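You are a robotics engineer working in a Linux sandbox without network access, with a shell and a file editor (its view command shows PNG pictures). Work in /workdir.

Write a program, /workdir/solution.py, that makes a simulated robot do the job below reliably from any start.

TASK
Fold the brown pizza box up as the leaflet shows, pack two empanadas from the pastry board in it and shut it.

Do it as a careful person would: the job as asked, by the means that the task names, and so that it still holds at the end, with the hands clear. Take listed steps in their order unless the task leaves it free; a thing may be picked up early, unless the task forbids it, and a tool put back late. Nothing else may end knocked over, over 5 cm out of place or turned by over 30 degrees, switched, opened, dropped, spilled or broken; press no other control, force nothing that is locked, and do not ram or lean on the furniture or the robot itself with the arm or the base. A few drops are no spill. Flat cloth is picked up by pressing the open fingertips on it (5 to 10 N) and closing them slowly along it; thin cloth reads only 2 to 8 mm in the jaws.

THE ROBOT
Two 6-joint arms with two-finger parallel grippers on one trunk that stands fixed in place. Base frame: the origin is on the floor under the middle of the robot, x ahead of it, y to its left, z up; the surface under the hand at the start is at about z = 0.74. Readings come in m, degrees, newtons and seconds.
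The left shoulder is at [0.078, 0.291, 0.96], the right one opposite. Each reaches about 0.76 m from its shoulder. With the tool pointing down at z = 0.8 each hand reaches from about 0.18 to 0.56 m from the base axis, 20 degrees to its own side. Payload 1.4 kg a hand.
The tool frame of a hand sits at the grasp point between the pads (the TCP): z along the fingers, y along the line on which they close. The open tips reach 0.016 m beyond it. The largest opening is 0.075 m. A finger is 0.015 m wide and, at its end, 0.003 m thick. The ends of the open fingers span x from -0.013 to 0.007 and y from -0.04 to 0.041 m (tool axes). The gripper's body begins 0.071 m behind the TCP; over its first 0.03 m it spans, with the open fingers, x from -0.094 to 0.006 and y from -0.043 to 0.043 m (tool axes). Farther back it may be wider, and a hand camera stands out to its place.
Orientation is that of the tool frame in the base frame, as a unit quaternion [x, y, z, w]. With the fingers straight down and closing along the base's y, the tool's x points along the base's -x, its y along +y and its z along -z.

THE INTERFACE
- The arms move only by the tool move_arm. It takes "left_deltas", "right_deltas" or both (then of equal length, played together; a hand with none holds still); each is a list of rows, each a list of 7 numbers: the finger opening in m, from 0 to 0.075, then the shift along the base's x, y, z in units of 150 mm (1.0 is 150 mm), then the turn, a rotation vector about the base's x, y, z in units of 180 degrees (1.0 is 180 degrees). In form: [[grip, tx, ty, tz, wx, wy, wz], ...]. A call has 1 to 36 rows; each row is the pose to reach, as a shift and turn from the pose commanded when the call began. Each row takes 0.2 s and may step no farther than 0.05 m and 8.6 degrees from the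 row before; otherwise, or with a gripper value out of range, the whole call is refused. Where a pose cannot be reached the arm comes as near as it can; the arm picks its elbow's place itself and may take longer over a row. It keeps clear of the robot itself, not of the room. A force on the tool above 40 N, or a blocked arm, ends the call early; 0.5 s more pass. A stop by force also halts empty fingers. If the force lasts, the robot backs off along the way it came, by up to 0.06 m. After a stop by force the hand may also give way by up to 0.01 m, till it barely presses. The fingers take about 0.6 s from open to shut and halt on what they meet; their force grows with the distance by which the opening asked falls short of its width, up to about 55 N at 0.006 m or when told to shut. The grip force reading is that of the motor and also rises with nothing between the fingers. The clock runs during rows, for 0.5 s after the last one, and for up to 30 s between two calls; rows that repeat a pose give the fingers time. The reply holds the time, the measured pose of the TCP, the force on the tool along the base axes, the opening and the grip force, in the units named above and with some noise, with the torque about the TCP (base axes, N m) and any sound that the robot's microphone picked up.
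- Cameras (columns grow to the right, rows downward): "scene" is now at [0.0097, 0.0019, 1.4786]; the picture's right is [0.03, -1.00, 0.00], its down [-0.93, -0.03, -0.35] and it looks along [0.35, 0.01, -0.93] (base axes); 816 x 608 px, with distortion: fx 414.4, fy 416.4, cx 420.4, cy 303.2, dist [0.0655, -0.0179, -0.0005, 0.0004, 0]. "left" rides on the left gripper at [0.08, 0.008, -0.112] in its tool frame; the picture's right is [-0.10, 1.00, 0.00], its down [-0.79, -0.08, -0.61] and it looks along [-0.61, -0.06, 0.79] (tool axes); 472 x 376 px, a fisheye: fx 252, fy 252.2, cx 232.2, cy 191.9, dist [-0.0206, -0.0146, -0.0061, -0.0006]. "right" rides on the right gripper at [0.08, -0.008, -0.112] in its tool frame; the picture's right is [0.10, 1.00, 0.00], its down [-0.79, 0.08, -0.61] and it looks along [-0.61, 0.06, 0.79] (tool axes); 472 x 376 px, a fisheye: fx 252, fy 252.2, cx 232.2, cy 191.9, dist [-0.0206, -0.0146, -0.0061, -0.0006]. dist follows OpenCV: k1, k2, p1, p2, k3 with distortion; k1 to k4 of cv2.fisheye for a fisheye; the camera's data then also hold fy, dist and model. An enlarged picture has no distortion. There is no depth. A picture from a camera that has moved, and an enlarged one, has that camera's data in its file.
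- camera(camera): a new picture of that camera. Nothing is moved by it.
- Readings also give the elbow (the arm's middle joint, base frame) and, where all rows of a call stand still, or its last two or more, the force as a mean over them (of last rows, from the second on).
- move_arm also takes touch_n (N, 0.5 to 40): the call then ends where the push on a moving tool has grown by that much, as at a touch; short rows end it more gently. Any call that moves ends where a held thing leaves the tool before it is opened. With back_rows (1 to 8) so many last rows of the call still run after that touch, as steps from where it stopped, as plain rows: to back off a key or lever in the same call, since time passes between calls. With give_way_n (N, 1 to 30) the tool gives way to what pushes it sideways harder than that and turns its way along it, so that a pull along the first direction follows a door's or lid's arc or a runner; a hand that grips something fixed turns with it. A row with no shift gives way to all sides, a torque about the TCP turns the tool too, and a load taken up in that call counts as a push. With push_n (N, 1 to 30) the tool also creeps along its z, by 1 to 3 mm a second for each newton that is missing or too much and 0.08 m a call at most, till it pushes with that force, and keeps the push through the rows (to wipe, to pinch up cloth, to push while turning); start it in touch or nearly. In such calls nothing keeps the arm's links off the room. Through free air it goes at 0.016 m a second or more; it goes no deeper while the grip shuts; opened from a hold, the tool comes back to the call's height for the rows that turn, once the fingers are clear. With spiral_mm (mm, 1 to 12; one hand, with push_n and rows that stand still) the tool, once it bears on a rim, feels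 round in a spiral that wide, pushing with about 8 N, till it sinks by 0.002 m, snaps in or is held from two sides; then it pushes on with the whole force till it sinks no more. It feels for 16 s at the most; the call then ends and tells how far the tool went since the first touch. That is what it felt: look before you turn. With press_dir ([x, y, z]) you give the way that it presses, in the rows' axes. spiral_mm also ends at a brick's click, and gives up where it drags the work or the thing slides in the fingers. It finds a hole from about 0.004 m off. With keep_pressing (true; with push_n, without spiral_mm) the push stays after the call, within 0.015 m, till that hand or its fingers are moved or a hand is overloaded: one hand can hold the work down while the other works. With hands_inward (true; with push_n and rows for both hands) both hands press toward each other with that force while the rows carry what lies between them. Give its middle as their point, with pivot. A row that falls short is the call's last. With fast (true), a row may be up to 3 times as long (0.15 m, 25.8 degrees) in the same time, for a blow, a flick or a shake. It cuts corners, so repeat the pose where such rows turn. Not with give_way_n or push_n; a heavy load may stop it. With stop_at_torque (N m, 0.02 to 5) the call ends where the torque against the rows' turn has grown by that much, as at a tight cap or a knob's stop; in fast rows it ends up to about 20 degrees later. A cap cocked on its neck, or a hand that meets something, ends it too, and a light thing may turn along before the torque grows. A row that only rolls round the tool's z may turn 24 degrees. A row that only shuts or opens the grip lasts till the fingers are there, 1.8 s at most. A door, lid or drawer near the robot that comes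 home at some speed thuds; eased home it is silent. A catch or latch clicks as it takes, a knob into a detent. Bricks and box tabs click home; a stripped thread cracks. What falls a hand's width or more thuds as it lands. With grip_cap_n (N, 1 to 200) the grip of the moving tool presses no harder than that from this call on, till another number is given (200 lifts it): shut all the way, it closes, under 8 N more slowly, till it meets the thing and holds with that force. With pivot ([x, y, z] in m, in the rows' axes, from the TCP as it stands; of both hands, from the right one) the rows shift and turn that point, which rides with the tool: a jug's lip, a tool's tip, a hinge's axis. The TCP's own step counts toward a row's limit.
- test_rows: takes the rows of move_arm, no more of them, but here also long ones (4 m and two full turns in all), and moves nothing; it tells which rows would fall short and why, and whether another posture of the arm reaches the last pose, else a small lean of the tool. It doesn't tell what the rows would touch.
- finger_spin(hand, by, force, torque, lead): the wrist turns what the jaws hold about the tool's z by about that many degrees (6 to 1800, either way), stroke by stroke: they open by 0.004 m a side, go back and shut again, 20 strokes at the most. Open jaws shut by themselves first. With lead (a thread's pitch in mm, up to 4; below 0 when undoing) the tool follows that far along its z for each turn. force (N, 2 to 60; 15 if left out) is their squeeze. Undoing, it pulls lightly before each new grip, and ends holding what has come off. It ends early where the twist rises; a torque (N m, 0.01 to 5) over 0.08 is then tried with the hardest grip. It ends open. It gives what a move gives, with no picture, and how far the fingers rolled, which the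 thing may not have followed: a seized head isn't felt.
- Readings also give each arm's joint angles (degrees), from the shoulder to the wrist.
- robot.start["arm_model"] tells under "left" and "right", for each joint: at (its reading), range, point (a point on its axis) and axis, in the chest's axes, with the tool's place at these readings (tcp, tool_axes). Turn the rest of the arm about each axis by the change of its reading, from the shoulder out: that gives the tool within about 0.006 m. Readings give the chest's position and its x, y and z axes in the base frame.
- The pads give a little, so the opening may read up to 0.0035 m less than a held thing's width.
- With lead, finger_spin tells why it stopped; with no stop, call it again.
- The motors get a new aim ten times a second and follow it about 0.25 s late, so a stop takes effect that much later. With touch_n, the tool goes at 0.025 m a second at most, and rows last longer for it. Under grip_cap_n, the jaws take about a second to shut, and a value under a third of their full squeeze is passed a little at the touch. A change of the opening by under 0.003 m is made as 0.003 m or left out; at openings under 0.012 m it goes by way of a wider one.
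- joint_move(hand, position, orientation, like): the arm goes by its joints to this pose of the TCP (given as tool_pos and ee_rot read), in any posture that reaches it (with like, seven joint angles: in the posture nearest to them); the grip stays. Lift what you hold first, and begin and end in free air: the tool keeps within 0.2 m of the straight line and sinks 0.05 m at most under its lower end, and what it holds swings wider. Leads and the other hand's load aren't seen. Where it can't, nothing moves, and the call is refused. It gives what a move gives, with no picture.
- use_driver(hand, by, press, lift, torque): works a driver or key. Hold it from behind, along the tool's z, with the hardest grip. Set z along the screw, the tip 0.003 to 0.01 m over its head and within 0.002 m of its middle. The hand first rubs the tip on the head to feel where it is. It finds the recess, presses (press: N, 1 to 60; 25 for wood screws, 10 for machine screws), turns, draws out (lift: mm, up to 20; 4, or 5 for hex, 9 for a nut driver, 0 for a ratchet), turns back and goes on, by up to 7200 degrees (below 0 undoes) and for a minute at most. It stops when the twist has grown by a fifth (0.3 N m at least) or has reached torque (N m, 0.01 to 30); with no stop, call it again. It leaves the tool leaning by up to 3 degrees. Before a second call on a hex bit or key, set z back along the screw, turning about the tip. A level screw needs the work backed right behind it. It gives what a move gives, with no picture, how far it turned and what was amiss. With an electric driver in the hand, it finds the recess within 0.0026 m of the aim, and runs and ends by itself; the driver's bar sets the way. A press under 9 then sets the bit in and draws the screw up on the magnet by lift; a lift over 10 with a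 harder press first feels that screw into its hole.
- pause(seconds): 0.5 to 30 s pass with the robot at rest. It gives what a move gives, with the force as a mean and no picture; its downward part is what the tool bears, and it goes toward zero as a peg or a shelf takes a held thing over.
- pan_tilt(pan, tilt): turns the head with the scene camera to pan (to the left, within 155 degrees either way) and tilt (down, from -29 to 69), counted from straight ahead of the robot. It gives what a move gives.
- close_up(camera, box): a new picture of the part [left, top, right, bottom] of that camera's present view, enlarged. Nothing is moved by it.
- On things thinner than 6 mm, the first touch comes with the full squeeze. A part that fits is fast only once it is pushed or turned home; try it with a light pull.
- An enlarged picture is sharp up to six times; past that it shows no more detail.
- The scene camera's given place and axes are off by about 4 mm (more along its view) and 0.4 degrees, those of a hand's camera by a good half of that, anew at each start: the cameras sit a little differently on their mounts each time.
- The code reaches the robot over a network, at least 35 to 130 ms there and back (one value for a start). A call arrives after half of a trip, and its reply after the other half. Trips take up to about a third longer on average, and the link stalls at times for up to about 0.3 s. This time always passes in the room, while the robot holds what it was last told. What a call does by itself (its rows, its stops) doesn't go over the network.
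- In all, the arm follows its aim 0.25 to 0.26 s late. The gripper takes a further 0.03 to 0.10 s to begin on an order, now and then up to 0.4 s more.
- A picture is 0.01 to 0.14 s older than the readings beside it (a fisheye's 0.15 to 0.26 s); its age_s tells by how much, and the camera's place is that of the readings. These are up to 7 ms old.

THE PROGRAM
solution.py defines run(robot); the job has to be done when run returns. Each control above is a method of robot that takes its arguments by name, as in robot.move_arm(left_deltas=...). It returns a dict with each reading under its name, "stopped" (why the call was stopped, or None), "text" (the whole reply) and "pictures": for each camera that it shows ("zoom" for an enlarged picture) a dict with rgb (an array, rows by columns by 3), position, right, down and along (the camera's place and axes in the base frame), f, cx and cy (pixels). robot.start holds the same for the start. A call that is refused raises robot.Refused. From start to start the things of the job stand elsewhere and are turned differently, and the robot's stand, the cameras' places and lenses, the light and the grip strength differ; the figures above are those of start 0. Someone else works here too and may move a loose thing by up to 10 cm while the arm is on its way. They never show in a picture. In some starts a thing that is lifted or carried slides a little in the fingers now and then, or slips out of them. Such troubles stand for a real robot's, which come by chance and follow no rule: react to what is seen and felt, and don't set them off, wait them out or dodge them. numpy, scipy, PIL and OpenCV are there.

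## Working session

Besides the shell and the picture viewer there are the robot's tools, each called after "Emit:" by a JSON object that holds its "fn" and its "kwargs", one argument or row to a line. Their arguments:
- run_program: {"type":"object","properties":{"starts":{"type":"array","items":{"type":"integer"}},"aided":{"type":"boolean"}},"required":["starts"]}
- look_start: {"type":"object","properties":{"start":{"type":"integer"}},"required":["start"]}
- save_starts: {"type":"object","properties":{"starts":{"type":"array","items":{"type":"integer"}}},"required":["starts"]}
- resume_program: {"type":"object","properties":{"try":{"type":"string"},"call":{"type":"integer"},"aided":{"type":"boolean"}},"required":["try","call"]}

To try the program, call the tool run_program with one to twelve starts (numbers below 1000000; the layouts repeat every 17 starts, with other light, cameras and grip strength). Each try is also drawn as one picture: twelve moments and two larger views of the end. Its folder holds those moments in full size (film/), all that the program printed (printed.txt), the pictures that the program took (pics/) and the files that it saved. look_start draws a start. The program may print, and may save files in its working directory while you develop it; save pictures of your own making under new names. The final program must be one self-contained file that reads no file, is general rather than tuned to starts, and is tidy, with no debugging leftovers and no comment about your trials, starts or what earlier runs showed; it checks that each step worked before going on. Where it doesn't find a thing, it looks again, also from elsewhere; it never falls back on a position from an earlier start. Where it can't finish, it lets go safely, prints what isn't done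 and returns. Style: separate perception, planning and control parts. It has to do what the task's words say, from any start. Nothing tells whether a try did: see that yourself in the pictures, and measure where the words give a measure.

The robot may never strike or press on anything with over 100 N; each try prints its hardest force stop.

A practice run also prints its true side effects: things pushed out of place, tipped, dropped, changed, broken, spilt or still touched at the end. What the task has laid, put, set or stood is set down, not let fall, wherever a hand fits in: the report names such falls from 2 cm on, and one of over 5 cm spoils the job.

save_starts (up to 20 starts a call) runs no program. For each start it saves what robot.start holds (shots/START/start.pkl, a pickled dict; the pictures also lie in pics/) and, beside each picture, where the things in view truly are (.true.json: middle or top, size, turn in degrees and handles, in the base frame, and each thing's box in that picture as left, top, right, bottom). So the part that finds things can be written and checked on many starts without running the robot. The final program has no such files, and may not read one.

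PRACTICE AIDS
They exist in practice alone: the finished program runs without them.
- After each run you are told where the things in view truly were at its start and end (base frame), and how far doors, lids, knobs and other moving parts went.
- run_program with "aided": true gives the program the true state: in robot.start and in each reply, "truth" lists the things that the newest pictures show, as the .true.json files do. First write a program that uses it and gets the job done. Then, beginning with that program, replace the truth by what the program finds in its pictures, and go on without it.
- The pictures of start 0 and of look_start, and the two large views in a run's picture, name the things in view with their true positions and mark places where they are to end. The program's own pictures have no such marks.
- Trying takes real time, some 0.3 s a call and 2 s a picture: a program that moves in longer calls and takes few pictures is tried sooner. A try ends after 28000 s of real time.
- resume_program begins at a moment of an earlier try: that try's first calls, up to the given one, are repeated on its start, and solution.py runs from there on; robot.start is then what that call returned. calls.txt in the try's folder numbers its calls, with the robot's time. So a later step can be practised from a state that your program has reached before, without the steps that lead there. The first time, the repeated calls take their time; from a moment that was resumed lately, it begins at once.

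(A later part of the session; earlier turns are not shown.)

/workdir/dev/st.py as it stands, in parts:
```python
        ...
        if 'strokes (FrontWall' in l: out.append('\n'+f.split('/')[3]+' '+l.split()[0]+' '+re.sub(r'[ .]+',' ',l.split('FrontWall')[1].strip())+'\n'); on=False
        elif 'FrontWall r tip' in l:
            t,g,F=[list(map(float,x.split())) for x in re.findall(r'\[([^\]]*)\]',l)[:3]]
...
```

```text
truly, at the start (base frame, m): brown pizza box middle [0.465, 0.065, 0.741], turned -13.0 degrees; empanada middle [0.547, -0.222, 0.769], turned -75.0 degrees; brown pizza box inside top [0.466, 0.067, 0.743], turned -13.0 degrees; empanada middle [0.639, -0.206, 0.769], turned -87.0 degrees; brown pizza box left side middle [0.365, 0.089, 0.741], turned to 0.0 degrees (shut 90.0, open 0.0); brown pizza box left front ear middle [0.342, -0.009, 0.741], turned to -0.0 degrees (shut 90.0, open 0.0); brown pizza box left back ear middle [0.387, 0.184, 0.741], turned to 0.0 degrees (shut 90.0, open 0.0); ring nut middle [0.41, -0.49, 0.75], turned 180.0 degrees; brown pizza box front wall middle [0.443, -0.031, 0.741], turned to -0.0 degrees (shut 90.0, open 0.0); brown pizza box wall top middle [0.438, -0.055, 0.741], turned to -0.0 degrees (shut 90.0, open 0.0); brown pizza box back wall middle [0.488, 0.161, 0.741], turned to -0.0 degrees (shut 90.0, open 0.0); brown pizza box inner wall middle [0.432, -0.079, 0.741], turned to 0.0 degrees (shut 90.0, open 0.0); new sieve middle [0.51, -0.46, 0.786], turned -90.0 degrees; brown pizza box left lid wing middle [0.418, 0.275, 0.741], turned to 0.0 degrees (shut 90.0, open 0.0); brown pizza box right side middle [0.566, 0.042, 0.741], turned to 0.0 degrees (shut 90.0, open 0.0); brown pizza box lid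 middle [0.509, 0.252, 0.741], turned to 0.0 degrees (shut 90.0, open 0.0)
truly, at the end (base frame, m): brown pizza box middle [0.433, 0.089, 0.741], turned -13.0 degrees; empanada middle [0.467, 0.09, 0.758], turned 74.0 degrees; brown pizza box inside top [0.433, 0.091, 0.743], turned -13.0 degrees; empanada middle [0.4, 0.102, 0.758], turned -103.0 degrees; ring nut middle [0.41, -0.49, 0.75], turned 180.0 degrees; new sieve middle [0.51, -0.46, 0.786], turned -90.0 degrees; brown pizza box left back ear middle [0.394, 0.174, 0.763], turned to 89.4 degrees (shut 90.0, open 0.0); brown pizza box back wall middle [0.451, 0.165, 0.763], turned to 87.5 degrees (shut 90.0, open 0.0); brown pizza box left lid wing middle [0.359, 0.112, 0.765], turned to 89.6 degrees (shut 90.0, open 0.0); brown pizza box left side middle [0.354, 0.108, 0.763], turned to 90.1 degrees (shut 90.0, open 0.0); rusty sieve middle [0.62, -0.38, 0.786], turned -90.0 degrees; brown pizza box lid middle [0.434, 0.096, 0.781], turned to 95.1 degrees (shut 90.0, open 0.0)
truly, parts that move: brown pizza box left side turns from 90 (shut) to 0 (open) degrees: 0 at the start, 0 to 159.4 on the way, 90.1 at the end; brown pizza box left front ear turns from 90 (shut) to 0 (open) degrees: -0 at the start, -72 to 157.9 on the way, 89.5 at the end; brown pizza box left back ear turns from 90 (shut) to 0 (open) degrees: 0 at the start, -72 to 168.2 on the way, 89.4 at the end; brown pizza box front wall turns from 90 (shut) to 0 (open) degrees: -0 at the start, -0.1 to 91.6 on the way, 89.3 at the end; brown pizza box wall top turns from 90 (shut) to 0 (open) degrees: -0 at the start, -0 to 98.5 on the way, 87.9 at the end; brown pizza box back wall turns from 90 (shut) to 0 (open) degrees: -0 at the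 start, -0.2 to 90.6 on the way, 87.5 at the end; brown pizza box inner wall turns from 90 (shut) to 0 (open) degrees: 0 at the start, -0.8 to 107.7 on the way, 91.3 at the end; brown pizza box left lid wing turns from 90 (shut) to 0 (open) degrees: 0 at the start, 0 to 172 on the way, 89.6 at the end

start 74: the program ran to its end; ended at 1310 s after 1051 calls; force stops 0; side effects: none; picture: runs/098_start74/film.png
truly, at the start (base frame, m): brown pizza box middle [0.473, 0.114, 0.741], turned -34.0 degrees; empanada middle [0.475, -0.25, 0.769], turned 164.0 degrees; brown pizza box inside top [0.474, 0.116, 0.743], turned -34.0 degrees; empanada middle [0.49, -0.158, 0.769], turned 176.0 degrees; ring nut middle [0.41, -0.49, 0.75], turned 180.0 degrees; new sieve middle [0.51, -0.46, 0.786], turned -90.0 degrees; brown pizza box left lid wing middle [0.504, 0.327, 0.741], turned to 0.0 degrees (shut 90.0, open 0.0); brown pizza box left back ear middle [0.442, 0.253, 0.741], turned to 0.0 degrees (shut 90.0, open 0.0); brown pizza box lid flap middle [0.629, 0.346, 0.741], turned to 0.0 degrees (shut 90.0, open 0.0); brown pizza box lid middle [0.579, 0.273, 0.741], turned to 0.0 degrees (shut 90.0, open 0.0); brown pizza box left side middle [0.387, 0.172, 0.741], turned to 0.0 degrees (shut 90.0, open 0.0); rusty sieve middle [0.62, -0.38, 0.786], turned -90.0 degrees; pastry board middle [0.483, -0.204, 0.747], turned 171.0 degrees; brown pizza box back wall middle [0.527, 0.196, 0.741], turned to -0.0 degrees (shut 90.0, open 0.0)
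truly, at the end (base frame, m): brown pizza box middle [0.439, 0.093, 0.741], turned -7.0 degrees; empanada middle [0.467, 0.087, 0.758], turned -98.0 degrees; brown pizza box inside top [0.439, 0.095, 0.743], turned -7.0 degrees; empanada middle [0.406, 0.101, 0.758], turned -98.0 degrees; ring nut middle [0.41, -0.49, 0.75], turned 180.0 degrees; new sieve middle [0.51, -0.46, 0.786], turned -90.0 degrees; brown pizza box left back ear middle [0.392, 0.174, 0.763], turned to 89.3 degrees (shut 90.0, open 0.0); pastry board middle [0.483, -0.204, 0.747], turned 171.0 degrees; brown pizza box back wall middle [0.449, 0.171, 0.763], turned to 87.0 degrees (shut 90.0, open 0.0); rusty sieve middle [0.62, -0.38, 0.786], turned -90.0 degrees; brown pizza box left lid wing middle [0.363, 0.108, 0.769], turned to 89.9 degrees (shut 90.0, open 0.0); brown pizza box left side middle [0.358, 0.104, 0.763], turned to 89.6 degrees (shut 90.0, open 0.0); brown pizza box lid middle [0.44, 0.101, 0.785], turned to 92.6 degrees (shut 90.0, open 0.0)
truly, parts that move: brown pizza box left lid wing turns from 90 (shut) to 0 (open) degrees: 0 at the start, 0 to 172 on the way, 89.9 at the end; brown pizza box left back ear turns from 90 (shut) to 0 (open) degrees: 0 at the start, -56.1 to 172 on the way, 89.3 at the end; brown pizza box lid flap turns from 90 (shut) to 0 (open) degrees: 0 at the start, 0 to 129.1 on the way, 86.7 at the end; brown pizza box lid turns from 90 (shut) to 0 (open) degrees: 0 at the start, -2.2 to 92.6 on the way, 92.6 at the end; brown pizza box left side turns from 90 (shut) to 0 (open) degrees: 0 at the start, 0 to 155 on the way, 89.6 at the end; brown pizza box back wall turns from 90 (shut) to 0 (open) degrees: -0 at the start, -0.8 to 90.7 on the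 way, 87 at the end; brown pizza box left front ear turns from 90 (shut) to 0 (open) degrees: -0 at the start, -56.2 to 172 on the way, 89.5 at the end; brown pizza box right back ear turns from 90 (shut) to 0 (open) degrees: 0 at the start, -20.3 to 164.8 on the way, 89.3 at the end

start 76: the program ran to its end; ended at 1324 s after 1049 calls; force stops 0; side effects: none; picture: runs/098_start76/film.png
truly, at the start (base frame, m): brown pizza box middle [0.459, 0.096, 0.741], turned -12.0 degrees; empanada middle [0.572, -0.232, 0.769], turned -106.0 degrees; brown pizza box inside top [0.46, 0.098, 0.743], turned -12.0 degrees; empanada middle [0.48, -0.217, 0.769], turned -94.0 degrees; brown pizza box left lid wing middle [0.408, 0.305, 0.741], turned to 0.0 degrees (shut 90.0, open 0.0); brown pizza box lid flap middle [0.516, 0.37, 0.741], turned to 0.0 degrees (shut 90.0, open 0.0); ring nut middle [0.41, -0.54, 0.75], turned 180.0 degrees; brown pizza box lid middle [0.498, 0.283, 0.741], turned to 0.0 degrees (shut 90.0, open 0.0); new sieve middle [0.51, -0.51, 0.786], turned -90.0 degrees; brown pizza box left back ear middle [0.379, 0.213, 0.741], turned to 0.0 degrees (shut 90.0, open 0.0); brown pizza box back wall middle [0.479, 0.192, 0.741], turned to -0.0 degrees (shut 90.0, open 0.0); brown pizza box right lid wing middle [0.59, 0.267, 0.741], turned to 0.0 degrees (shut 90.0, open 0.0); rusty sieve middle [0.62, -0.43, 0.786], turned -90.0 degrees; brown pizza box left side middle [0.358, 0.117, 0.741], turned to 0.0 degrees (shut 90.0, open 0.0)
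truly, at the end (base frame, m): brown pizza box middle [0.445, 0.084, 0.741], turned -9.0 degrees; empanada middle [0.476, 0.078, 0.758], turned -98.0 degrees; brown pizza box inside top [0.445, 0.086, 0.743], turned -9.0 degrees; empanada middle [0.413, 0.093, 0.758], turned -94.0 degrees; ring nut middle [0.41, -0.54, 0.75], turned 180.0 degrees; new sieve middle [0.51, -0.51, 0.786], turned -90.0 degrees; brown pizza box left back ear middle [0.4, 0.166, 0.763], turned to 89.5 degrees (shut 90.0, open 0.0); brown pizza box back wall middle [0.457, 0.161, 0.763], turned to 87.3 degrees (shut 90.0, open 0.0); rusty sieve middle [0.62, -0.43, 0.786], turned -90.0 degrees; brown pizza box left lid wing middle [0.369, 0.102, 0.765], turned to 89.7 degrees (shut 90.0, open 0.0); brown pizza box left side middle [0.364, 0.097, 0.763], turned to 90.2 degrees (shut 90.0, open 0.0); pastry board middle [0.526, -0.225, 0.747], turned -99.0 degrees; brown pizza box lid middle [0.446, 0.091, 0.781], turned to 95.3 degrees (shut 90.0, open 0.0); brown pizza box right back ear middle [0.513, 0.147, 0.763], turned to 89.3 degrees (shut 90.0, open 0.0)
truly, parts that move: brown pizza box left lid wing turns from 90 (shut) to 0 (open) degrees: 0 at the start, 0 to 172 on the way, 89.7 at the end; brown pizza box lid flap turns from 90 (shut) to 0 (open) degrees: 0 at the start, 0 to 108 on the way, 84.3 at the end; brown pizza box lid turns from 90 (shut) to 0 (open) degrees: 0 at the start, -2.9 to 95.3 on the way, 95.3 at the end; brown pizza box left back ear turns from 90 (shut) to 0 (open) degrees: 0 at the start, -72.6 to 172 on the way, 89.5 at the end; brown pizza box back wall turns from 90 (shut) to 0 (open) degrees: -0 at the start, -0.9 to 90.6 on the way, 87.3 at the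 end; brown pizza box right lid wing turns from 90 (shut) to 0 (open) degrees: 0 at the start, 0 to 172 on the way, 92.3 at the end; brown pizza box left side turns from 90 (shut) to 0 (open) degrees: 0 at the start, 0 to 159.2 on the way, 90.2 at the end; brown pizza box right back ear turns from 90 (shut) to 0 (open) degrees: 0 at the start, -27.8 to 168.6 on the way, 89.3 at the end

start 83: the program ran to its end; ended at 867 s after 594 calls; force stops 1, the hardest at 88 N; side effects: empanada board was pushed out of place; empanada box front is still touched; empanada box inner is still touched; picture: runs/098_start83/film.png
truly, at the start (base frame, m): brown pizza box middle [0.442, 0.24, 0.741], turned 3.0 degrees; empanada middle [0.508, -0.105, 0.769], turned -30.0 degrees; brown pizza box inside top [0.442, 0.241, 0.743], turned 3.0 degrees; empanada middle [0.562, -0.028, 0.769], turned -42.0 degrees; ring nut middle [0.36, -0.39, 0.75], turned 180.0 degrees; new sieve middle [0.46, -0.36, 0.786], turned -90.0 degrees; brown pizza box left front ear middle [0.344, 0.134, 0.741], turned to -0.0 degrees (shut 90.0, open 0.0); brown pizza box left side middle [0.339, 0.234, 0.741], turned to 0.0 degrees (shut 90.0, open 0.0); brown pizza box front wall middle [0.447, 0.141, 0.741], turned to -0.0 degrees (shut 90.0, open 0.0); brown pizza box left back ear middle [0.335, 0.332, 0.741], turned to 0.0 degrees (shut 90.0, open 0.0); brown pizza box wall top middle [0.448, 0.117, 0.741], turned to -0.0 degrees (shut 90.0, open 0.0); brown pizza box inner wall middle [0.45, 0.092, 0.741], turned to 0.0 degrees (shut 90.0, open 0.0); scrap tray middle [0.46, -0.7, 0.755], turned -90.0 degrees; rusty sieve middle [0.57, -0.28, 0.786], turned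 -90.0 degrees; brown pizza box back wall middle [0.437, 0.338, 0.741], turned to -0.0 degrees (shut 90.0, open 0.0); brown pizza box left lid wing middle [0.34, 0.429, 0.741], turned to 0.0 degrees (shut 90.0, open 0.0)
truly, at the end (base frame, m): brown pizza box middle [0.254, -0.382, 0.943], turned 0.0 degrees; empanada middle [0.507, -0.141, 0.769], turned -54.0 degrees; brown pizza box inside top [0.255, -0.38, 0.944], turned 0.0 degrees; empanada middle [0.593, -0.104, 0.769], turned -41.0 degrees; brown pizza box inner wall middle [0.263, -0.452, 0.965], turned to 113.8 degrees (shut 90.0, open 0.0); brown pizza box front wall middle [0.262, -0.459, 0.962], turned to 90.2 degrees (shut 90.0, open 0.0); brown pizza box wall top middle [0.272, -0.456, 0.983], turned to 66.1 degrees (shut 90.0, open 0.0); brown pizza box left front ear middle [0.212, -0.455, 0.986], turned to 89.7 degrees (shut 90.0, open 0.0); brown pizza box right front ear middle [0.313, -0.456, 0.94], turned to 89.7 degrees (shut 90.0, open 0.0); brown pizza box left side middle [0.188, -0.382, 0.997], turned to 88.0 degrees (shut 90.0, open 0.0); brown pizza box right side middle [0.338, -0.383, 0.928], turned to 88.3 degrees (shut 90.0, open 0.0); brown pizza box left back ear middle [0.211, -0.308, 0.987], turned to 88.1 degrees (shut 90.0, open 0.0); brown pizza box right back ear middle [0.316, -0.309, 0.939], turned to 89.4 degrees (shut 90.0, open 0.0); brown pizza box back wall middle [0.255, -0.284, 0.944], turned to 0.8 degrees (shut 90.0, open 0.0); ring nut middle [0.36, -0.39, 0.75], turned 180.0 degrees; brown pizza box lid middle [0.256, -0.191, 0.945], turned to 0.1 degrees (shut 90.0, open 0.0)
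truly, parts that move: brown pizza box left front ear turns from 90 (shut) to 0 (open) degrees: -0 at the start, -35.4 to 172 on the way, 89.7 at the end; brown pizza box left side turns from 90 (shut) to 0 (open) degrees: 0 at the start, 0 to 148.9 on the way, 88 at the end; brown pizza box front wall turns from 90 (shut) to 0 (open) degrees: -0 at the start, -0.5 to 92.8 on the way, 90.2 at the end; brown pizza box left back ear turns from 90 (shut) to 0 (open) degrees: 0 at the start, -35.3 to 172 on the way, 88.1 at the end; brown pizza box wall top turns from 90 (shut) to 0 (open) degrees: -0 at the start, -1 to 79.3 on the way, 66.1 at the end; brown pizza box inner wall turns from 90 (shut) to 0 (open) degrees: 0 at the start, -0.3 to 122.7 on the way, 113.8 at the end; brown pizza box back wall turns from 90 (shut) to 0 (open) degrees: -0 at the start, -0.1 to 3.1 on the way, 0.8 at the end; brown pizza box left lid wing turns from 90 (shut) to 0 (open) degrees: 0 at the start, 0 to 0.1 on the way, 0.1 at the end
Gave up: could not fold the front wall over and click its tabs in. Not done: fold the front wall over and click its tabs in; bend the lid's far wing up; bend the lid's near wing up; bend the lid's flap up; crease the back wall; pack two empanadas; shut the lid.

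start 84: the program ran to its end; ended at 1223 s after 982 calls; force stops 0; side effects: none; picture: runs/098_start84/film.png
truly, at the start (base frame, m): brown pizza box middle [0.387, 0.152, 0.741], turned -6.0 degrees; empanada middle [0.333, -0.188, 0.769], turned 117.0 degrees; brown pizza box inside top [0.387, 0.153, 0.743], turned -6.0 degrees; empanada middle [0.41, -0.136, 0.769], turned 129.0 degrees; new sieve middle [0.36, -0.46, 0.786], turned -90.0 degrees; ring nut middle [0.26, -0.49, 0.75], turned 180.0 degrees; brown pizza box left front ear middle [0.274, 0.063, 0.741], turned to -0.0 degrees (shut 90.0, open 0.0); brown pizza box left side middle [0.285, 0.163, 0.741], turned to 0.0 degrees (shut 90.0, open 0.0); brown pizza box front wall middle [0.377, 0.054, 0.741], turned to -0.0 degrees (shut 90.0, open 0.0); rusty sieve middle [0.47, -0.38, 0.786], turned -90.0 degrees; brown pizza box wall top middle [0.374, 0.029, 0.741], turned to -0.0 degrees (shut 90.0, open 0.0); brown pizza box inner wall middle [0.372, 0.005, 0.741], turned to 0.0 degrees (shut 90.0, open 0.0); brown pizza box left back ear middle [0.295, 0.26, 0.741], turned to 0.0 degrees (shut 90.0, open 0.0); brown pizza box back wall middle [0.398, 0.249, 0.741], turned to -0.0 degrees (shut 90.0, open 0.0); brown pizza box right front ear middle [0.479, 0.041, 0.741], turned to -0.0 degrees (shut 90.0, open 0.0); brown pizza box right side middle [0.49, 0.141, 0.741], turned to 0.0 degrees (shut 90.0, open 0.0)
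truly, at the end (base frame, m): brown pizza box middle [0.382, 0.086, 0.741], turned -9.0 degrees; empanada middle [0.41, 0.079, 0.758], turned 82.0 degrees; brown pizza box inside top [0.382, 0.088, 0.743], turned -9.0 degrees; empanada middle [0.348, 0.093, 0.758], turned 85.0 degrees; new sieve middle [0.36, -0.46, 0.786], turned -90.0 degrees; ring nut middle [0.26, -0.49, 0.75], turned 180.0 degrees; rusty sieve middle [0.47, -0.38, 0.786], turned -90.0 degrees; brown pizza box left back ear middle [0.337, 0.168, 0.763], turned to 89.4 degrees (shut 90.0, open 0.0); pastry board middle [0.372, -0.162, 0.747], turned 124.0 degrees; brown pizza box back wall middle [0.395, 0.163, 0.763], turned to 87.5 degrees (shut 90.0, open 0.0); brown pizza box left lid wing middle [0.307, 0.104, 0.765], turned to 90.1 degrees (shut 90.0, open 0.0); brown pizza box left side middle [0.301, 0.1, 0.763], turned to 89.6 degrees (shut 90.0, open 0.0); brown pizza box right back ear middle [0.45, 0.149, 0.763], turned to 90.0 degrees (shut 90.0, open 0.0); brown pizza box lid middle [0.383, 0.093, 0.781], turned to 95.2 degrees (shut 90.0, open 0.0); scrap tray middle [0.36, -0.8, 0.755], turned -90.0 degrees
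truly, parts that move: brown pizza box left front ear turns from 90 (shut) to 0 (open) degrees: -0 at the start, -46.8 to 170.2 on the way, 89.5 at the end; brown pizza box left side turns from 90 (shut) to 0 (open) degrees: 0 at the start, 0 to 152.2 on the way, 89.6 at the end; brown pizza box front wall turns from 90 (shut) to 0 (open) degrees: -0 at the start, -0.1 to 90.9 on the way, 89.3 at the end; brown pizza box wall top turns from 90 (shut) to 0 (open) degrees: -0 at the start, -0.1 to 98.1 on the way, 86.8 at the end; brown pizza box inner wall turns from 90 (shut) to 0 (open) degrees: 0 at the start, 0 to 101.8 on the way, 92.6 at the end; brown pizza box left back ear turns from 90 (shut) to 0 (open) degrees: 0 at the start, -46.8 to 170 on the way, 89.4 at the end; brown pizza box back wall turns from 90 (shut) to 0 (open) degrees: -0 at the start, -0.4 to 90.7 on the way, 87.5 at the end; brown pizza box right front ear turns from 90 (shut) to 0 (open) degrees: -0 at the start, -28.8 to 172 on the way, 89.5 at the end

start 70: the program ran to its end; ended at 1263 s after 969 calls; force stops 0; side effects: none; picture: runs/098_start70/film.png
truly, at the start (base frame, m): brown pizza box middle [0.512, -0.047, 0.741], turned 29.0 degrees; empanada middle [0.444, -0.356, 0.769], turned -159.0 degrees; brown pizza box inside top [0.511, -0.045, 0.743], turned 29.0 degrees; empanada middle [0.401, -0.274, 0.769], turned -147.0 degrees; ring nut middle [0.36, -0.54, 0.75], turned 180.0 degrees; new sieve middle [0.46, -0.51, 0.786], turned -90.0 degrees; brown pizza box lid flap middle [0.375, 0.197, 0.741], turned to 0.0 degrees (shut 90.0, open 0.0); brown pizza box lid middle [0.418, 0.12, 0.741], turned to 0.0 degrees (shut 90.0, open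 0.0); brown pizza box right lid wing middle [0.498, 0.168, 0.741], turned to 0.0 degrees (shut 90.0, open 0.0); brown pizza box left lid wing middle [0.336, 0.077, 0.741], turned to 0.0 degrees (shut 90.0, open 0.0); pastry board middle [0.423, -0.315, 0.747], turned -152.0 degrees; scrap tray middle [0.46, -0.85, 0.755], turned -90.0 degrees; rusty sieve middle [0.57, -0.43, 0.786], turned -90.0 degrees; brown pizza box back wall middle [0.464, 0.039, 0.741], turned to -0.0 degrees (shut 90.0, open 0.0); brown pizza box right back ear middle [0.554, 0.089, 0.741], turned to 0.0 degrees (shut 90.0, open 0.0)
truly, at the end (base frame, m): brown pizza box middle [0.4, 0.086, 0.741], turned -8.0 degrees; empanada middle [0.427, 0.084, 0.758], turned -98.0 degrees; brown pizza box inside top [0.4, 0.088, 0.743], turned -8.0 degrees; empanada middle [0.366, 0.094, 0.758], turned -97.0 degrees; ring nut middle [0.36, -0.54, 0.75], turned 180.0 degrees; new sieve middle [0.46, -0.51, 0.786], turned -90.0 degrees; pastry board middle [0.423, -0.315, 0.747], turned -152.0 degrees; rusty sieve middle [0.57, -0.43, 0.786], turned -90.0 degrees; brown pizza box left back ear middle [0.353, 0.167, 0.763], turned to 89.5 degrees (shut 90.0, open 0.0); brown pizza box back wall middle [0.411, 0.163, 0.763], turned to 87.2 degrees (shut 90.0, open 0.0); brown pizza box left lid wing middle [0.324, 0.102, 0.765], turned to 90.5 degrees (shut 90.0, open 0.0); brown pizza box left side middle [0.319, 0.097, 0.763], turned to 89.7 degrees (shut 90.0, open 0.0); brown pizza box right back ear middle [0.466, 0.151, 0.763], turned to 89.4 degrees (shut 90.0, open 0.0); brown pizza box lid middle [0.401, 0.093, 0.781], turned to 95.4 degrees (shut 90.0, open 0.0)
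truly, parts that move: brown pizza box lid flap turns from 90 (shut) to 0 (open) degrees: 0 at the start, 0 to 105.8 on the way, 84.2 at the end; brown pizza box lid turns from 90 (shut) to 0 (open) degrees: 0 at the start, -0.7 to 95.4 on the way, 95.4 at the end; brown pizza box right lid wing turns from 90 (shut) to 0 (open) degrees: 0 at the start, 0 to 172 on the way, 93.4 at the end; brown pizza box left lid wing turns from 90 (shut) to 0 (open) degrees: 0 at the start, 0 to 172 on the way, 90.5 at the end; brown pizza box back wall turns from 90 (shut) to 0 (open) degrees: -0 at the start, -0.2 to 90.6 on the way, 87.2 at the end; brown pizza box right back ear turns from 90 (shut) to 0 (open) degrees: 0 at the start, -55.2 to 167.5 on the way, 89.4 at the end; brown pizza box left front ear turns from 90 (shut) to 0 (open) degrees: -0 at the start, -49.1 to 172 on the way, 89.5 at the end; brown pizza box left back ear turns from 90 (shut) to 0 (open) degrees: 0 at the start, -49.1 to 172 on the way, 89.5 at the end
```

```bash
cd /workdir; for d in runs/098*; do echo == $d; grep "SETBACK\|STOP\|CRASH\|lost\|PIN\|route\|!" $d/log.txt | sed 's/fold the front wall over and click its tabs in/FRONT/' | cut -c1-150 | head -22; done
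```

```text
== runs/098_start70
459 618s route right -4 22
587 776s LOOK [396.9  84.1  -4. ] FW:45/19! err[-3.1  2.1  0. ]
615 816s LOOK [377.3  78.    1. ] FW:44/26! err[-2.7  1.   0. ]
== runs/098_start72
20 35s STOP stopped in row 10 (right hand): the force on the tool passed its limit at 40 N (the readings are from after the stop); the commanded pose 
20 35s SETBACK move the box within reach stopped in row 10 (right hand): the force on the tool passed its limit at 40 N (the readings are from after t
24 41s PIN left [-1.6 -0.1 -2. ]
29 48s PIN right [10.2 -2.4 -5.2]
31 49s lost ((0.9842929320970518), (0.9991789546095041)) [53.5 31.8  7.8]
380 486s SETBACK raise the near side right hand would fall short: row 1, 2, 3 (row 1: the arm would meet the other arm; short by 0.004 m and 0.0 degre
444 559s STOP None
444 559s SETBACK raise the near side an arm did not follow
453 572s PIN right [ 13.5 -14.3 -22.7]
455 573s lost ((0.9887753178194355), (1.0)) [31.8  4.7  2.5]
617 798s STOP stopped in row 6 (right hand): the force on the tool passed its limit at 40 N (the readings are from after the stop); the commanded pose
617 798s SETBACK FRONT stopped in row 6 (right hand): the force on the tool passed its limit at 40 N (the readings are from after the stop); the comma
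617 798s PIN left [0. 0. 0.]
622 805s PIN right [-0.4  2.2 -4.9]
792 1014s LOOK [356.1 110.6  -3.4] FW:48/31! err[ 5.1 -1.4 -0.4]
== runs/098_start73
374 451s LOOK [431.3  91.7   5.6] NFE:84/? NS:65/78! err[ 7.3 -4.3 -0.4]
897 1143s SETBACK pack two empanadas the empanada is not well in the fingers
922 1170s SETBACK pack two empanadas the empanada is not well in the fingers
956 1210s SETBACK pack two empanadas the empanada is not well in the fingers
977 1235s SETBACK pack two empanadas the empanada is not well in the fingers
== runs/098_start74
69 123s lost ((0.990374182181494), (1.0)) [-25.6  -4.4  -8.9]
668 861s LOOK [415.7 113.3   6.2] FW:49/37! err[ -8.3 -10.7   0.2]
949 1211s STOP stopped in row 5 (right hand): the held thing left the tool; the commanded pose is now the measured one
949 1211s SETBACK pack two empanadas the empanada slipped
949 1211s PIN left [0. 0. 0.]
954 1217s PIN right [-0.4  2.6 -0.3]
== runs/098_start76
== runs/098_start78
638 866s LOOK [356.3 124.    5.6] FW:18/23! err[ 2.3  1.  -0.4]
656 893s LOOK [356.1 123.3   5.8] FW:18/26! err[ 2.1  1.3 -0.2]
680 925s LOOK [356.6 123.6   5.8] FW:48/32! err[ 2.6  1.6 -0.2]
929 1253s STOP stopped in row 33 (right hand): the held thing left the tool; the commanded pose is now the measured one
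929 1253s SETBACK pack two empanadas the empanada slipped
929 1253s PIN left [0. 0. 0.]
932 1259s PIN right [-1.1  1.2 -2.1]
989 1314s LOOK [388.5  88.1  -8.4] BW:90/87 L:15/95! err[2.5 1.1 0.6]
992 1319s lost ((0.8244655990947778), (0.9295938900576237)) [  8.1 -10.4  -7.7]
992 1319s SETBACK shut the lid the box is not where it was
997 1326s LOOK [388.5  87.6  -8.4] BW:87/87 L:19/95! err[2.5 0.6 0.6]
1050 1377s LOOK [388.5  87.6  -8.6] BW:88/87 L:18/95! err[2.5 0.6 0.4]
1053 1382s lost ((0.8274353585219218), (0.9631390641182563)) [ 4.2 -2.7 -2.6]
1053 1382s SETBACK shut the lid the box is not where it was
1058 1388s LOOK [388.5  87.6  -8.6] BW:88/87 L:18/95! err[2.5 0.6 0.4]
1067 1398s lost ((0.8236683037400832), (0.7659974678965454)) [ 3.2  0.9 -0.8]
1067 1398s SETBACK shut the lid the box is not where it was
1074 1409s LOOK [388.7  87.9  -8.5] BW:88/87 L:18/95! err[2.7 0.9 0.5]
1078 1414s lost ((0.8359404424134381), (0.9327821626812188)) [ 1.6 -5.5 -2.9]
1078 1414s SETBACK shut the lid the box is not where it was
1083 1421s LOOK [388.7  87.9  -8.4] BW:88/87 L:18/95! err[2.7 0.9 0.6]
== runs/098_start79
298 352s SETBACK raise the near side the side does not go over
348 451s SETBACK raise the near side right hand would fall short: row 19 (row 19: the arm would meet the other arm; short by 0.005 m and 1.0 degrees; 
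== runs/098_start80
31 71s lost ((0.9864656770827878), (1.0)) [-29.   -8.5 -21.1]
54 131s lost ((0.9875153404412869), (0.9985676908280505)) [-36.2  -6.2 -19.7]
79 194s lost ((0.9871750865915686), (0.9989868919403357)) [-33.5  -3.  -19. ]
315 517s SETBACK raise the near side right hand would fall short: row 1, 2, 3 (row 1: the arm would meet the robot's body; short by 0.004 m and 0.0 de
689 1024s LOOK [394.4 152.4  -5.3] FW:18/24! err[ 0.4  1.4 -0.3]
713 1058s LOOK [394.5 152.1  -5.2] FW:46/34! err[ 0.5  1.1 -0.2]
1004 1434s lost ((0.952549985511446), (0.9199600133288903)) [ -2.4 -21.9   1.1]
1004 1434s SETBACK shut the lid the box is not where it was
== runs/098_start82
486 707s SETBACK straighten the near side right hand would fall short: row 9, 10 (row 9: the arm would meet the other arm; short by 0.006 m and 0.0 de
696 964s LOOK [391.7 146.3   6.6] FW:46/22! err[-0.3  4.3  0.6]
724 1004s LOOK [374.7 140.8  10.7] FW:56/48! err[-0.3  3.8  0.7]
== runs/098_start83
510 682s STOP stopped in row 6 (right hand): the held thing left the tool; the commanded pose is now the measured one
549 714s SETBACK FRONT right hand would fall short: row 3 (row 3: joint 4 at its end (1 is at the shoulder); short by 0.023 m and 2.0 degrees; no clea
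553 719s PIN left [-7.4  0.3 -6.3]
556 721s STOP stopped in row 2 (right hand): the force on the tool passed its limit at 88 N (the readings are from after the stop); the commanded pose
556 721s SETBACK in recovery ('stopped in row 2 (right hand): the force on the tool passed its limit at 88 N (the readings are from after the stop); t
560 727s PIN right [ -3.3  -2.1 -10.8]
561 728s PIN left [0.1 0.  0. ]
563 728s lost ((0.8772569873856048), (1.0)) [390.5  68.8   7.4]
565 728s LOOK [801.5 194.  -11.2] W:6/90! WT:6/70! IW:12/110! err[547.5 576.  -11.2]
568 728s SETBACK FRONT no place for the box
569 728s LOOK [804.6 195.5 -10.1] W:0/90! WT:1/69! IW:21/111! err[550.6 577.5 -10.1]
572 728s SETBACK FRONT no place for the box
573 728s LOOK [805.1 195.5 -10.5] W:0/90! WT:1/69! IW:22/112! err[551.1 577.5 -10.5]
576 728s SETBACK FRONT no place for the box
577 728s LOOK [805.1 195.5 -10.5] W:0/90! WT:2/68! IW:22/112! err[551.1 577.5 -10.5]
580 728s SETBACK FRONT no place for the box
581 728s LOOK [805.1 195.5 -10.5] W:0/90! WT:2/68! IW:22/112! err[551.1 577.5 -10.5]
584 728s SETBACK FRONT no place for the box
585 728s LOOK [805.1 195.5 -10.5] W:0/90! WT:2/67! IW:22/113! err[551.1 577.5 -10.5]
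588 728s SETBACK FRONT no place for the box
589 728s LOOK [805.1 195.5 -10.5] W:0/90! WT:2/66! IW:22/113! err[551.1 577.5 -10.5]
592 728s SETBACK FRONT no place for the box
== runs/098_start84
467 605s route right -5 20
474 616s route right -9 24
622 797s LOOK [375.6 148.5  -4.4] FW:36/26! err[ 7.6 -1.5 -0.4]
650 834s LOOK [355.4 140.3   0.5] FW:48/35! err[ 7.4 -1.7 -0.5]
== runs/098_start85
31 70s lost ((0.9884710282028303), (0.9332445325568428)) [-47.   -6.8 -34.4]
56 135s lost ((0.9878861231309712), (0.9825100498810851)) [-29.3  -3.3 -26. ]
81 199s lost ((0.9878146075782397), (0.9797751872137076)) [-33.4   3.9 -22. ]
245 424s lost ((0.9901418500731264), (0.9508647155629554)) [-49.8 -16.    6.3]
767 1142s LOOK [384.6  88.   -0.1] FW:13/18! err[ 4.6  8.  -0.1]
787 1171s LOOK [384.9  88.    0. ] FW:18/25! err[4.9 9.  0. ]
809 1201s LOOK [385.4  87.5   0. ] FW:23/30! err[4.4 8.5 0. ]
829 1229s LOOK [385.9  87.3  -0.1] FW:48/35! err[ 4.9  8.3 -0.1]
961 1408s LOOK [384.   75.9  -0.7] FL:24/29! err[ 4.   7.9 -0.7]
1067 1522s STOP stopped in row 3 (right hand): the held thing left the tool; the commanded pose is now the measured one
1067 1522s SETBACK pack two empanadas the empanada slipped
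1067 1522s PIN left [0. 0. 0.]
1072 1528s PIN right [0.3 2.4 0.6]
1159 1612s LOOK [383.3  77.6  -0.4] BW:89/87 L:90/95! err[ 4.3  9.6 -0.4]
```

```bash
cd /workdir; awk '/STEP fold the front/{p=1} p' runs/098_start83/log.txt | grep -v "GLANCE\|FirstLift \|Tow \|empanadas" | sed 's/fold the front wall over and click its tabs in//; s/[FN]BE=[0-9]* //g; s/FrontWall r tip//' | cut -c1-150 | head -75
```

```text
421 574s STEP  box [385.6 181.   -5.5] FFE=89 FS=82 NFE=90 NS=84 TRUE FFE=88 FS=81 NFE=89 NS=84 |381,176,-5
421 574s strokes (FirstLift(left, 180, [-0.  0.]),)
441 601s LOOK [386.1 179.8  -5.5] W:0/? WT:0/? IW:0/? err[ 5.1  4.8 -0.5]
441 601s STEP  box [386.1 179.8  -5.5] FFE=89 FS=82 NFE=90 NS=84 TRUE FFE=88 FS=81 NFE=89 NS=84 |381,175,-5
441 601s strokes (FirstLift(left, 180, [-10.   0.]),)
459 629s LOOK [385.3 177.   -5.5] W:1/? WT:2/? IW:0/? err[ 4.3  5.  -0.5]
459 629s STEP  box [385.3 177.   -5.5] FFE=89 FS=82 W=1 NFE=90 NS=84 WT=2 TRUE FFE=88 FS=81 IW=4 NFE=89 NS=84 |381,172,-5
460 629s LOOK [385.3 177.   -5.4]  err[ 4.3  5.  -0.4]
461 629s relocation (Tow(left, 90, [-6.  0.]),) [400. 120. -15.] spare 1 serves 11 of 11
475 650s LOOK [396.7 123.4 -15.4]  err[ 4.7  4.4 -0.4]
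476 650s strokes (FrontWall(right, 180, [-25.   0.]), Hold(left, 180, [ 0. 10.]))
481 656s    Hold l tip [ 0.2 94.6  3.4] goal [ 0 95  3] F [  0   0 -22] R27 o0  |392,119,-15
486 662s     [  -0.  -181.9    9.8] goal [   0 -183    9] F [0 0 0] R4 o0 roll-0  |392,119,-15
488 664s     [  -2.2 -171.1   -0.4] goal [   0 -172    0] F [0 5 0] R11 o0 roll-0  |392,119,-15
490 666s     [  -1.6 -164.8   31.5] goal [   0 -158   35] F [ 0  4 -1] R7 o0 roll1 BW=2 W=8 IW=12 WT=6 |392,119,-15 tilt2.0
492 668s     [  -1.4 -152.1   55.7] goal [   0 -135   61] F [ 0  3 -1] R14 o0 roll3 BW=3 W=16 IW=19 WT=13 |392,119,-15 tilt3.0
494 670s     [  2.3 -80.4  77.4] goal [  0 -83  79] F [ 0  2 -1] R11 o0 roll-0 W=82 IW=13 WT=8 |392,119,-15
496 671s     [  2.3 -64.6  80.9] goal [  0 -68  81] F [ 0  3 -1] R13 o0 roll-1 BW=2 FFE=92 W=91 IW=14 NFE=92 WT=9 |392,119,-15 tilt2.0
498 672s     [  1.4 -69.2  72.1] goal [  0 -66  72] F [ 0  3 -2] R7 o19 roll1 FFE=103 W=92 IW=20 NFE=113 NS=84 WT=17 |392,119,-15
500 674s     [  2.4 -68.7  63.7] goal [  0 -68  62] F [ 0  1 -4] R7 o40 roll0 FFE=107 IW=21 NFE=116 NS=83 WT=36 |392,119,-15
502 675s     [  2.6 -69.6  62.5] goal [  0 -71  57] F [ 0 -1 -4] R8 o46 roll-0 FFE=104 NFE=109 WT=42 |392,119,-15
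504 677s     [  1.3 -69.5  53.2] goal [  0 -70  51] F [ 0  1 -4] R9 o52 roll-0 FFE=100 IW=30 NFE=103 WT=49 |392,119,-15
506 678s     [  1.8 -70.   46.3] goal [  0 -68  43] F [ 0  1 -5] R11 o52 roll-0 FFE=99 IW=46 NFE=102 WT=48 |392,119,-15
508 679s     [  2.2 -68.9  37.4] goal [  0 -66  33] F [ 0 -1 -5] R12 o46 roll1 FFE=95 FS=82 W=91 IW=72 NFE=96 NS=84 WT=42 |392,119,-15
510 682s STOP stopped in row 6 (right hand): the held thing left the tool; the commanded pose is now the measured one
512 684s     [  3.  -66.2  21.4] goal [  3 -67  21] F [0 0 0] R0 o26 roll-0 FFE=90 FS=85 W=88 IW=102 NFE=90 NS=85 WT=45 |392,119,-15
514 686s     [  3.  -73.3  20.6] goal [  0 -73  16] F [ 0 -2  1] R3 o9 roll-0 FS=87 W=91 IW=123 NS=87 WT=55 |392,119,-15
516 688s     [  3.3 -74.2  21.1] goal [  0 -74  17] F [ 0 -2 -3] R9 o9 roll5 IW=120 WT=59 |392,119,-15
518 689s     [  3.3 -74.1  22.2] goal [  0 -75  17] F [  0  -2 -12] R16 o11 roll8 IW=119 WT=60 |392,119,-15
520 691s     [  2.5 -75.9  21.4] goal [  0 -76  18] F [  0  -2 -18] R23 o12 roll12 IW=118 WT=61 |392,119,-15
522 693s     [  3.3 -76.5  21.1] goal [  0 -77  19] F [  0  -2 -22] R26 o14 roll16 WT=62 |392,119,-15
524 694s     [  3.6 -78.   19.3] goal [  0 -78  20] F [  0  -2 -24] R27 o16 roll19 IW=117 |392,119,-15
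526 696s     [  4.8 -77.2  20.6] goal [  0 -78  20] F [ 0 -2 -6] R14 o16 roll19  |392,119,-15
528 697s     [  3.3 -76.7  19.5] goal [  0 -76  18] F [ 0 -2 -3] R12 o14 roll13 IW=119 WT=61 |392,119,-15
530 700s     [  1.2 -66.7  20.7] goal [  0 -73  16] F [0 0 0] R5 o34 roll-2 W=86 IW=96 WT=47 |392,119,-15
532 701s     [  1.1 -68.2  25.3] goal [  0 -73  24] F [0 0 0] R4 o22 roll-1 BW=1 W=88 IW=104 |392,119,-15 tilt1.0
534 704s     [  1.2 -72.3  25.3] goal [  0 -73  24] F [ 0 -2  0] R7 o9 roll-0 W=91 IW=121 WT=56 |392,119,-15 tilt1.0
536 705s     [  0.5 -73.7  21.3] goal [  0 -73  20] F [ 0 -2 -4] R10 o9 roll-0 WT=58 |392,119,-15
538 707s     [  0.2 -73.5  21.1] goal [  0 -73  16] F [ 0 -2  1] R5 o8 roll-0  |392,119,-15
540 708s     [  0.7 -73.8  23.9] goal [  0 -74  17] F [ 0 -2 -3] R10 o9 roll4 BW=1 IW=118 WT=61 |392,119,-15 tilt1.0
542 710s     [  0.5 -74.3  22.7] goal [  0 -75  17] F [  0  -2 -12] R18 o10 roll8 FS=88 IW=112 NS=88 WT=68 |392,119,-15
544 711s     [  0.3 -75.9  22.1] goal [  0 -76  18] F [  0  -2 -18] R23 o12 roll11 IW=106 WT=74 |392,119,-15
546 712s     [  0.1 -77.   19.1] goal [  0 -77  19] F [  0  -2 -22] R27 o14 roll15 IW=102 WT=79 |392,119,-15
548 714s TEXT heard: click, click
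548 714s     [  0.3 -76.9  19.8] goal [  0 -78  20] F [  0  -2 -24] R29 o15 roll19 NS=89 |392,119,-15
549 714s TEXT right hand would fall short: row 3 (row 3: joint 4 at its end (1 is at the shoulder); short by 0.023 m and 2.0 degrees; no clear posture
549 714s SETBACK  right hand would fall short: row 3 (row 3: joint 4 at its end (1 is at the shoulder); short by 0.023 m and 2.0 degrees; no clear pos
553 719s PIN left [-7.4  0.3 -6.3]
556 721s STOP stopped in row 2 (right hand): the force on the tool passed its limit at 88 N (the readings are from after the stop); the commanded pose
556 721s SETBACK in recovery ('stopped in row 2 (right hand): the force on the tool passed its limit at 88 N (the readings are from after the stop); t
560 727s PIN right [ -3.3  -2.1 -10.8]
561 728s PIN left [0.1 0.  0. ]
563 728s lost ((0.8772569873856048), (1.0)) [390.5  68.8   7.4]
565 728s LOOK [801.5 194.  -11.2] W:6/90! WT:6/70! IW:12/110! err[547.5 576.  -11.2]
566 728s STEP  box [801.5 194.  -11.2] FFE=89 FS=82 W=6 IW=12 NFE=90 NS=84 WT=6 TRUE BW=1 FFE=90 FS=88 W=90 IW=111 NFE=90 NS=88 WT=70 |254,-382,0 tilt
567 728s LOOK [801.3 196.  -11.3]  err[547.3 578.  -11.3]
568 728s SETBACK  no place for the box
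568 728s cpu 15.4
569 728s LOOK [804.6 195.5 -10.1] W:0/90! WT:1/69! IW:21/111! err[550.6 577.5 -10.1]
570 728s STEP  box [804.6 195.5 -10.1] FFE=89 FS=82 IW=21 NFE=90 NS=84 WT=1 TRUE BW=1 FFE=90 FS=88 W=90 IW=111 NFE=90 NS=88 WT=69 |254,-382,0 tilt25.0
571 728s LOOK [805.6 195.5 -10.5]  err[551.6 577.5 -10.5]
572 728s SETBACK  no place for the box
572 728s cpu 15.3
573 728s LOOK [805.1 195.5 -10.5] W:0/90! WT:1/69! IW:22/112! err[551.1 577.5 -10.5]
574 728s STEP  box [805.1 195.5 -10.5] FFE=89 FS=82 IW=22 NFE=90 NS=84 WT=1 TRUE BW=1 FFE=90 FS=88 W=90 IW=112 NFE=90 NS=88 WT=69 |254,-382,0 tilt25.0
575 728s LOOK [805.1 195.5 -10.5]  err[551.1 577.5 -10.5]
576 728s SETBACK  no place for the box
576 728s cpu 24.9
577 728s LOOK [805.1 195.5 -10.5] W:0/90! WT:2/68! IW:22/112! err[551.1 577.5 -10.5]
578 728s STEP  box [805.1 195.5 -10.5] FFE=89 FS=82 IW=22 NFE=90 NS=84 WT=2 TRUE BW=1 FFE=90 FS=88 W=90 IW=112 NFE=90 NS=88 WT=68 |254,-382,0 tilt25.0
579 728s LOOK [805.1 195.5 -10.5]  err[551.1 577.5 -10.5]
580 728s SETBACK  no place for the box
580 728s cpu 15.2
581 728s LOOK [805.1 195.5 -10.5] W:0/90! WT:2/68! IW:22/112! err[551.1 577.5 -10.5]
582 728s STEP  box [805.1 195.5 -10.5] FFE=89 FS=82 IW=22 NFE=90 NS=84 WT=2 TRUE BW=1 FFE=90 FS=88 W=90 IW=112 NFE=90 NS=88 WT=68 |254,-382,0 tilt25.0
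```

```bash
cd /workdir; sed -n '546,562p' runs/098_start83/calls.txt | cut -c1-330; grep -n "^54[89]\|^55[0-9]" runs/098_start83/log.txt | cut -c1-330; ls runs/098_start83 runs/098_start83/film | head -60 | tr '\n' ' '
```

```text
546 712.4 s move_arm
547 712.4 s test_rows
548 713.6 s move_arm
549 713.6 s test_rows
550 713.6 s test_rows
551 716.2 s move_arm
552 716.3 s test_rows
553 719.2 s move_arm
554 720.0 s joint_move
555 720.0 s test_rows
556 720.8 s move_arm
557 720.9 s test_rows
558 722.6 s move_arm
559 722.7 s test_rows
560 726.9 s move_arm
561 727.6 s joint_move
562 728.4 s joint_move
229:548 714s TEXT heard: click, click
230:548 714s    FrontWall r tip [  0.3 -76.9  19.8] goal [  0 -78  20] F [  0  -2 -24] R29 o15 roll19 NS=89 |392,119,-15
231:549 714s TEXT right hand would fall short: row 3 (row 3: joint 4 at its end (1 is at the shoulder); short by 0.023 m and 2.0 degrees; no clear posture reaches the last pose from here; it does with the tool turned b
232:549 714s SETBACK fold the front wall over and click its tabs in right hand would fall short: row 3 (row 3: joint 4 at its end (1 is at the shoulder); short by 0.023 m and 2.0 degrees; no clear posture reaches the last pose from here; it does with the tool turned by [12.0, 9.0, -4.0] degrees about the base axes)
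233:553 719s PIN left [-7.4  0.3 -6.3]
234:556 721s STOP stopped in row 2 (right hand): the force on the tool passed its limit at 88 N (the readings are from after the stop); the commanded pose is now the measured one
235:556 721s SETBACK in recovery ('stopped in row 2 (right hand): the force on the tool passed its limit at 88 N (the readings are from after the stop); the commanded pose is now the measured one',)
runs/098_start83: calls.txt ck_137.pkl ck_157.pkl ck_206.pkl ck_224.pkl ck_277.pkl ck_304.pkl ck_331.pkl ck_358.pkl ck_402.pkl ck_421.pkl ck_441.pkl ck_459.pkl ck_566.pkl ck_570.pkl ck_574.pkl ck_578.pkl ck_582.pkl ck_586.pkl ck_590.pkl film film.png log.txt pics printed.txt solution.py views  runs/098_start83/film: 00_0s.png 01_65s.png 02_122s.png 03_186s.png 04_301s.png 05_419s.png 06_630s.png 07_730s.png 08_763s.png 09_806s.png 10_823s.png 11_867s.png 
```

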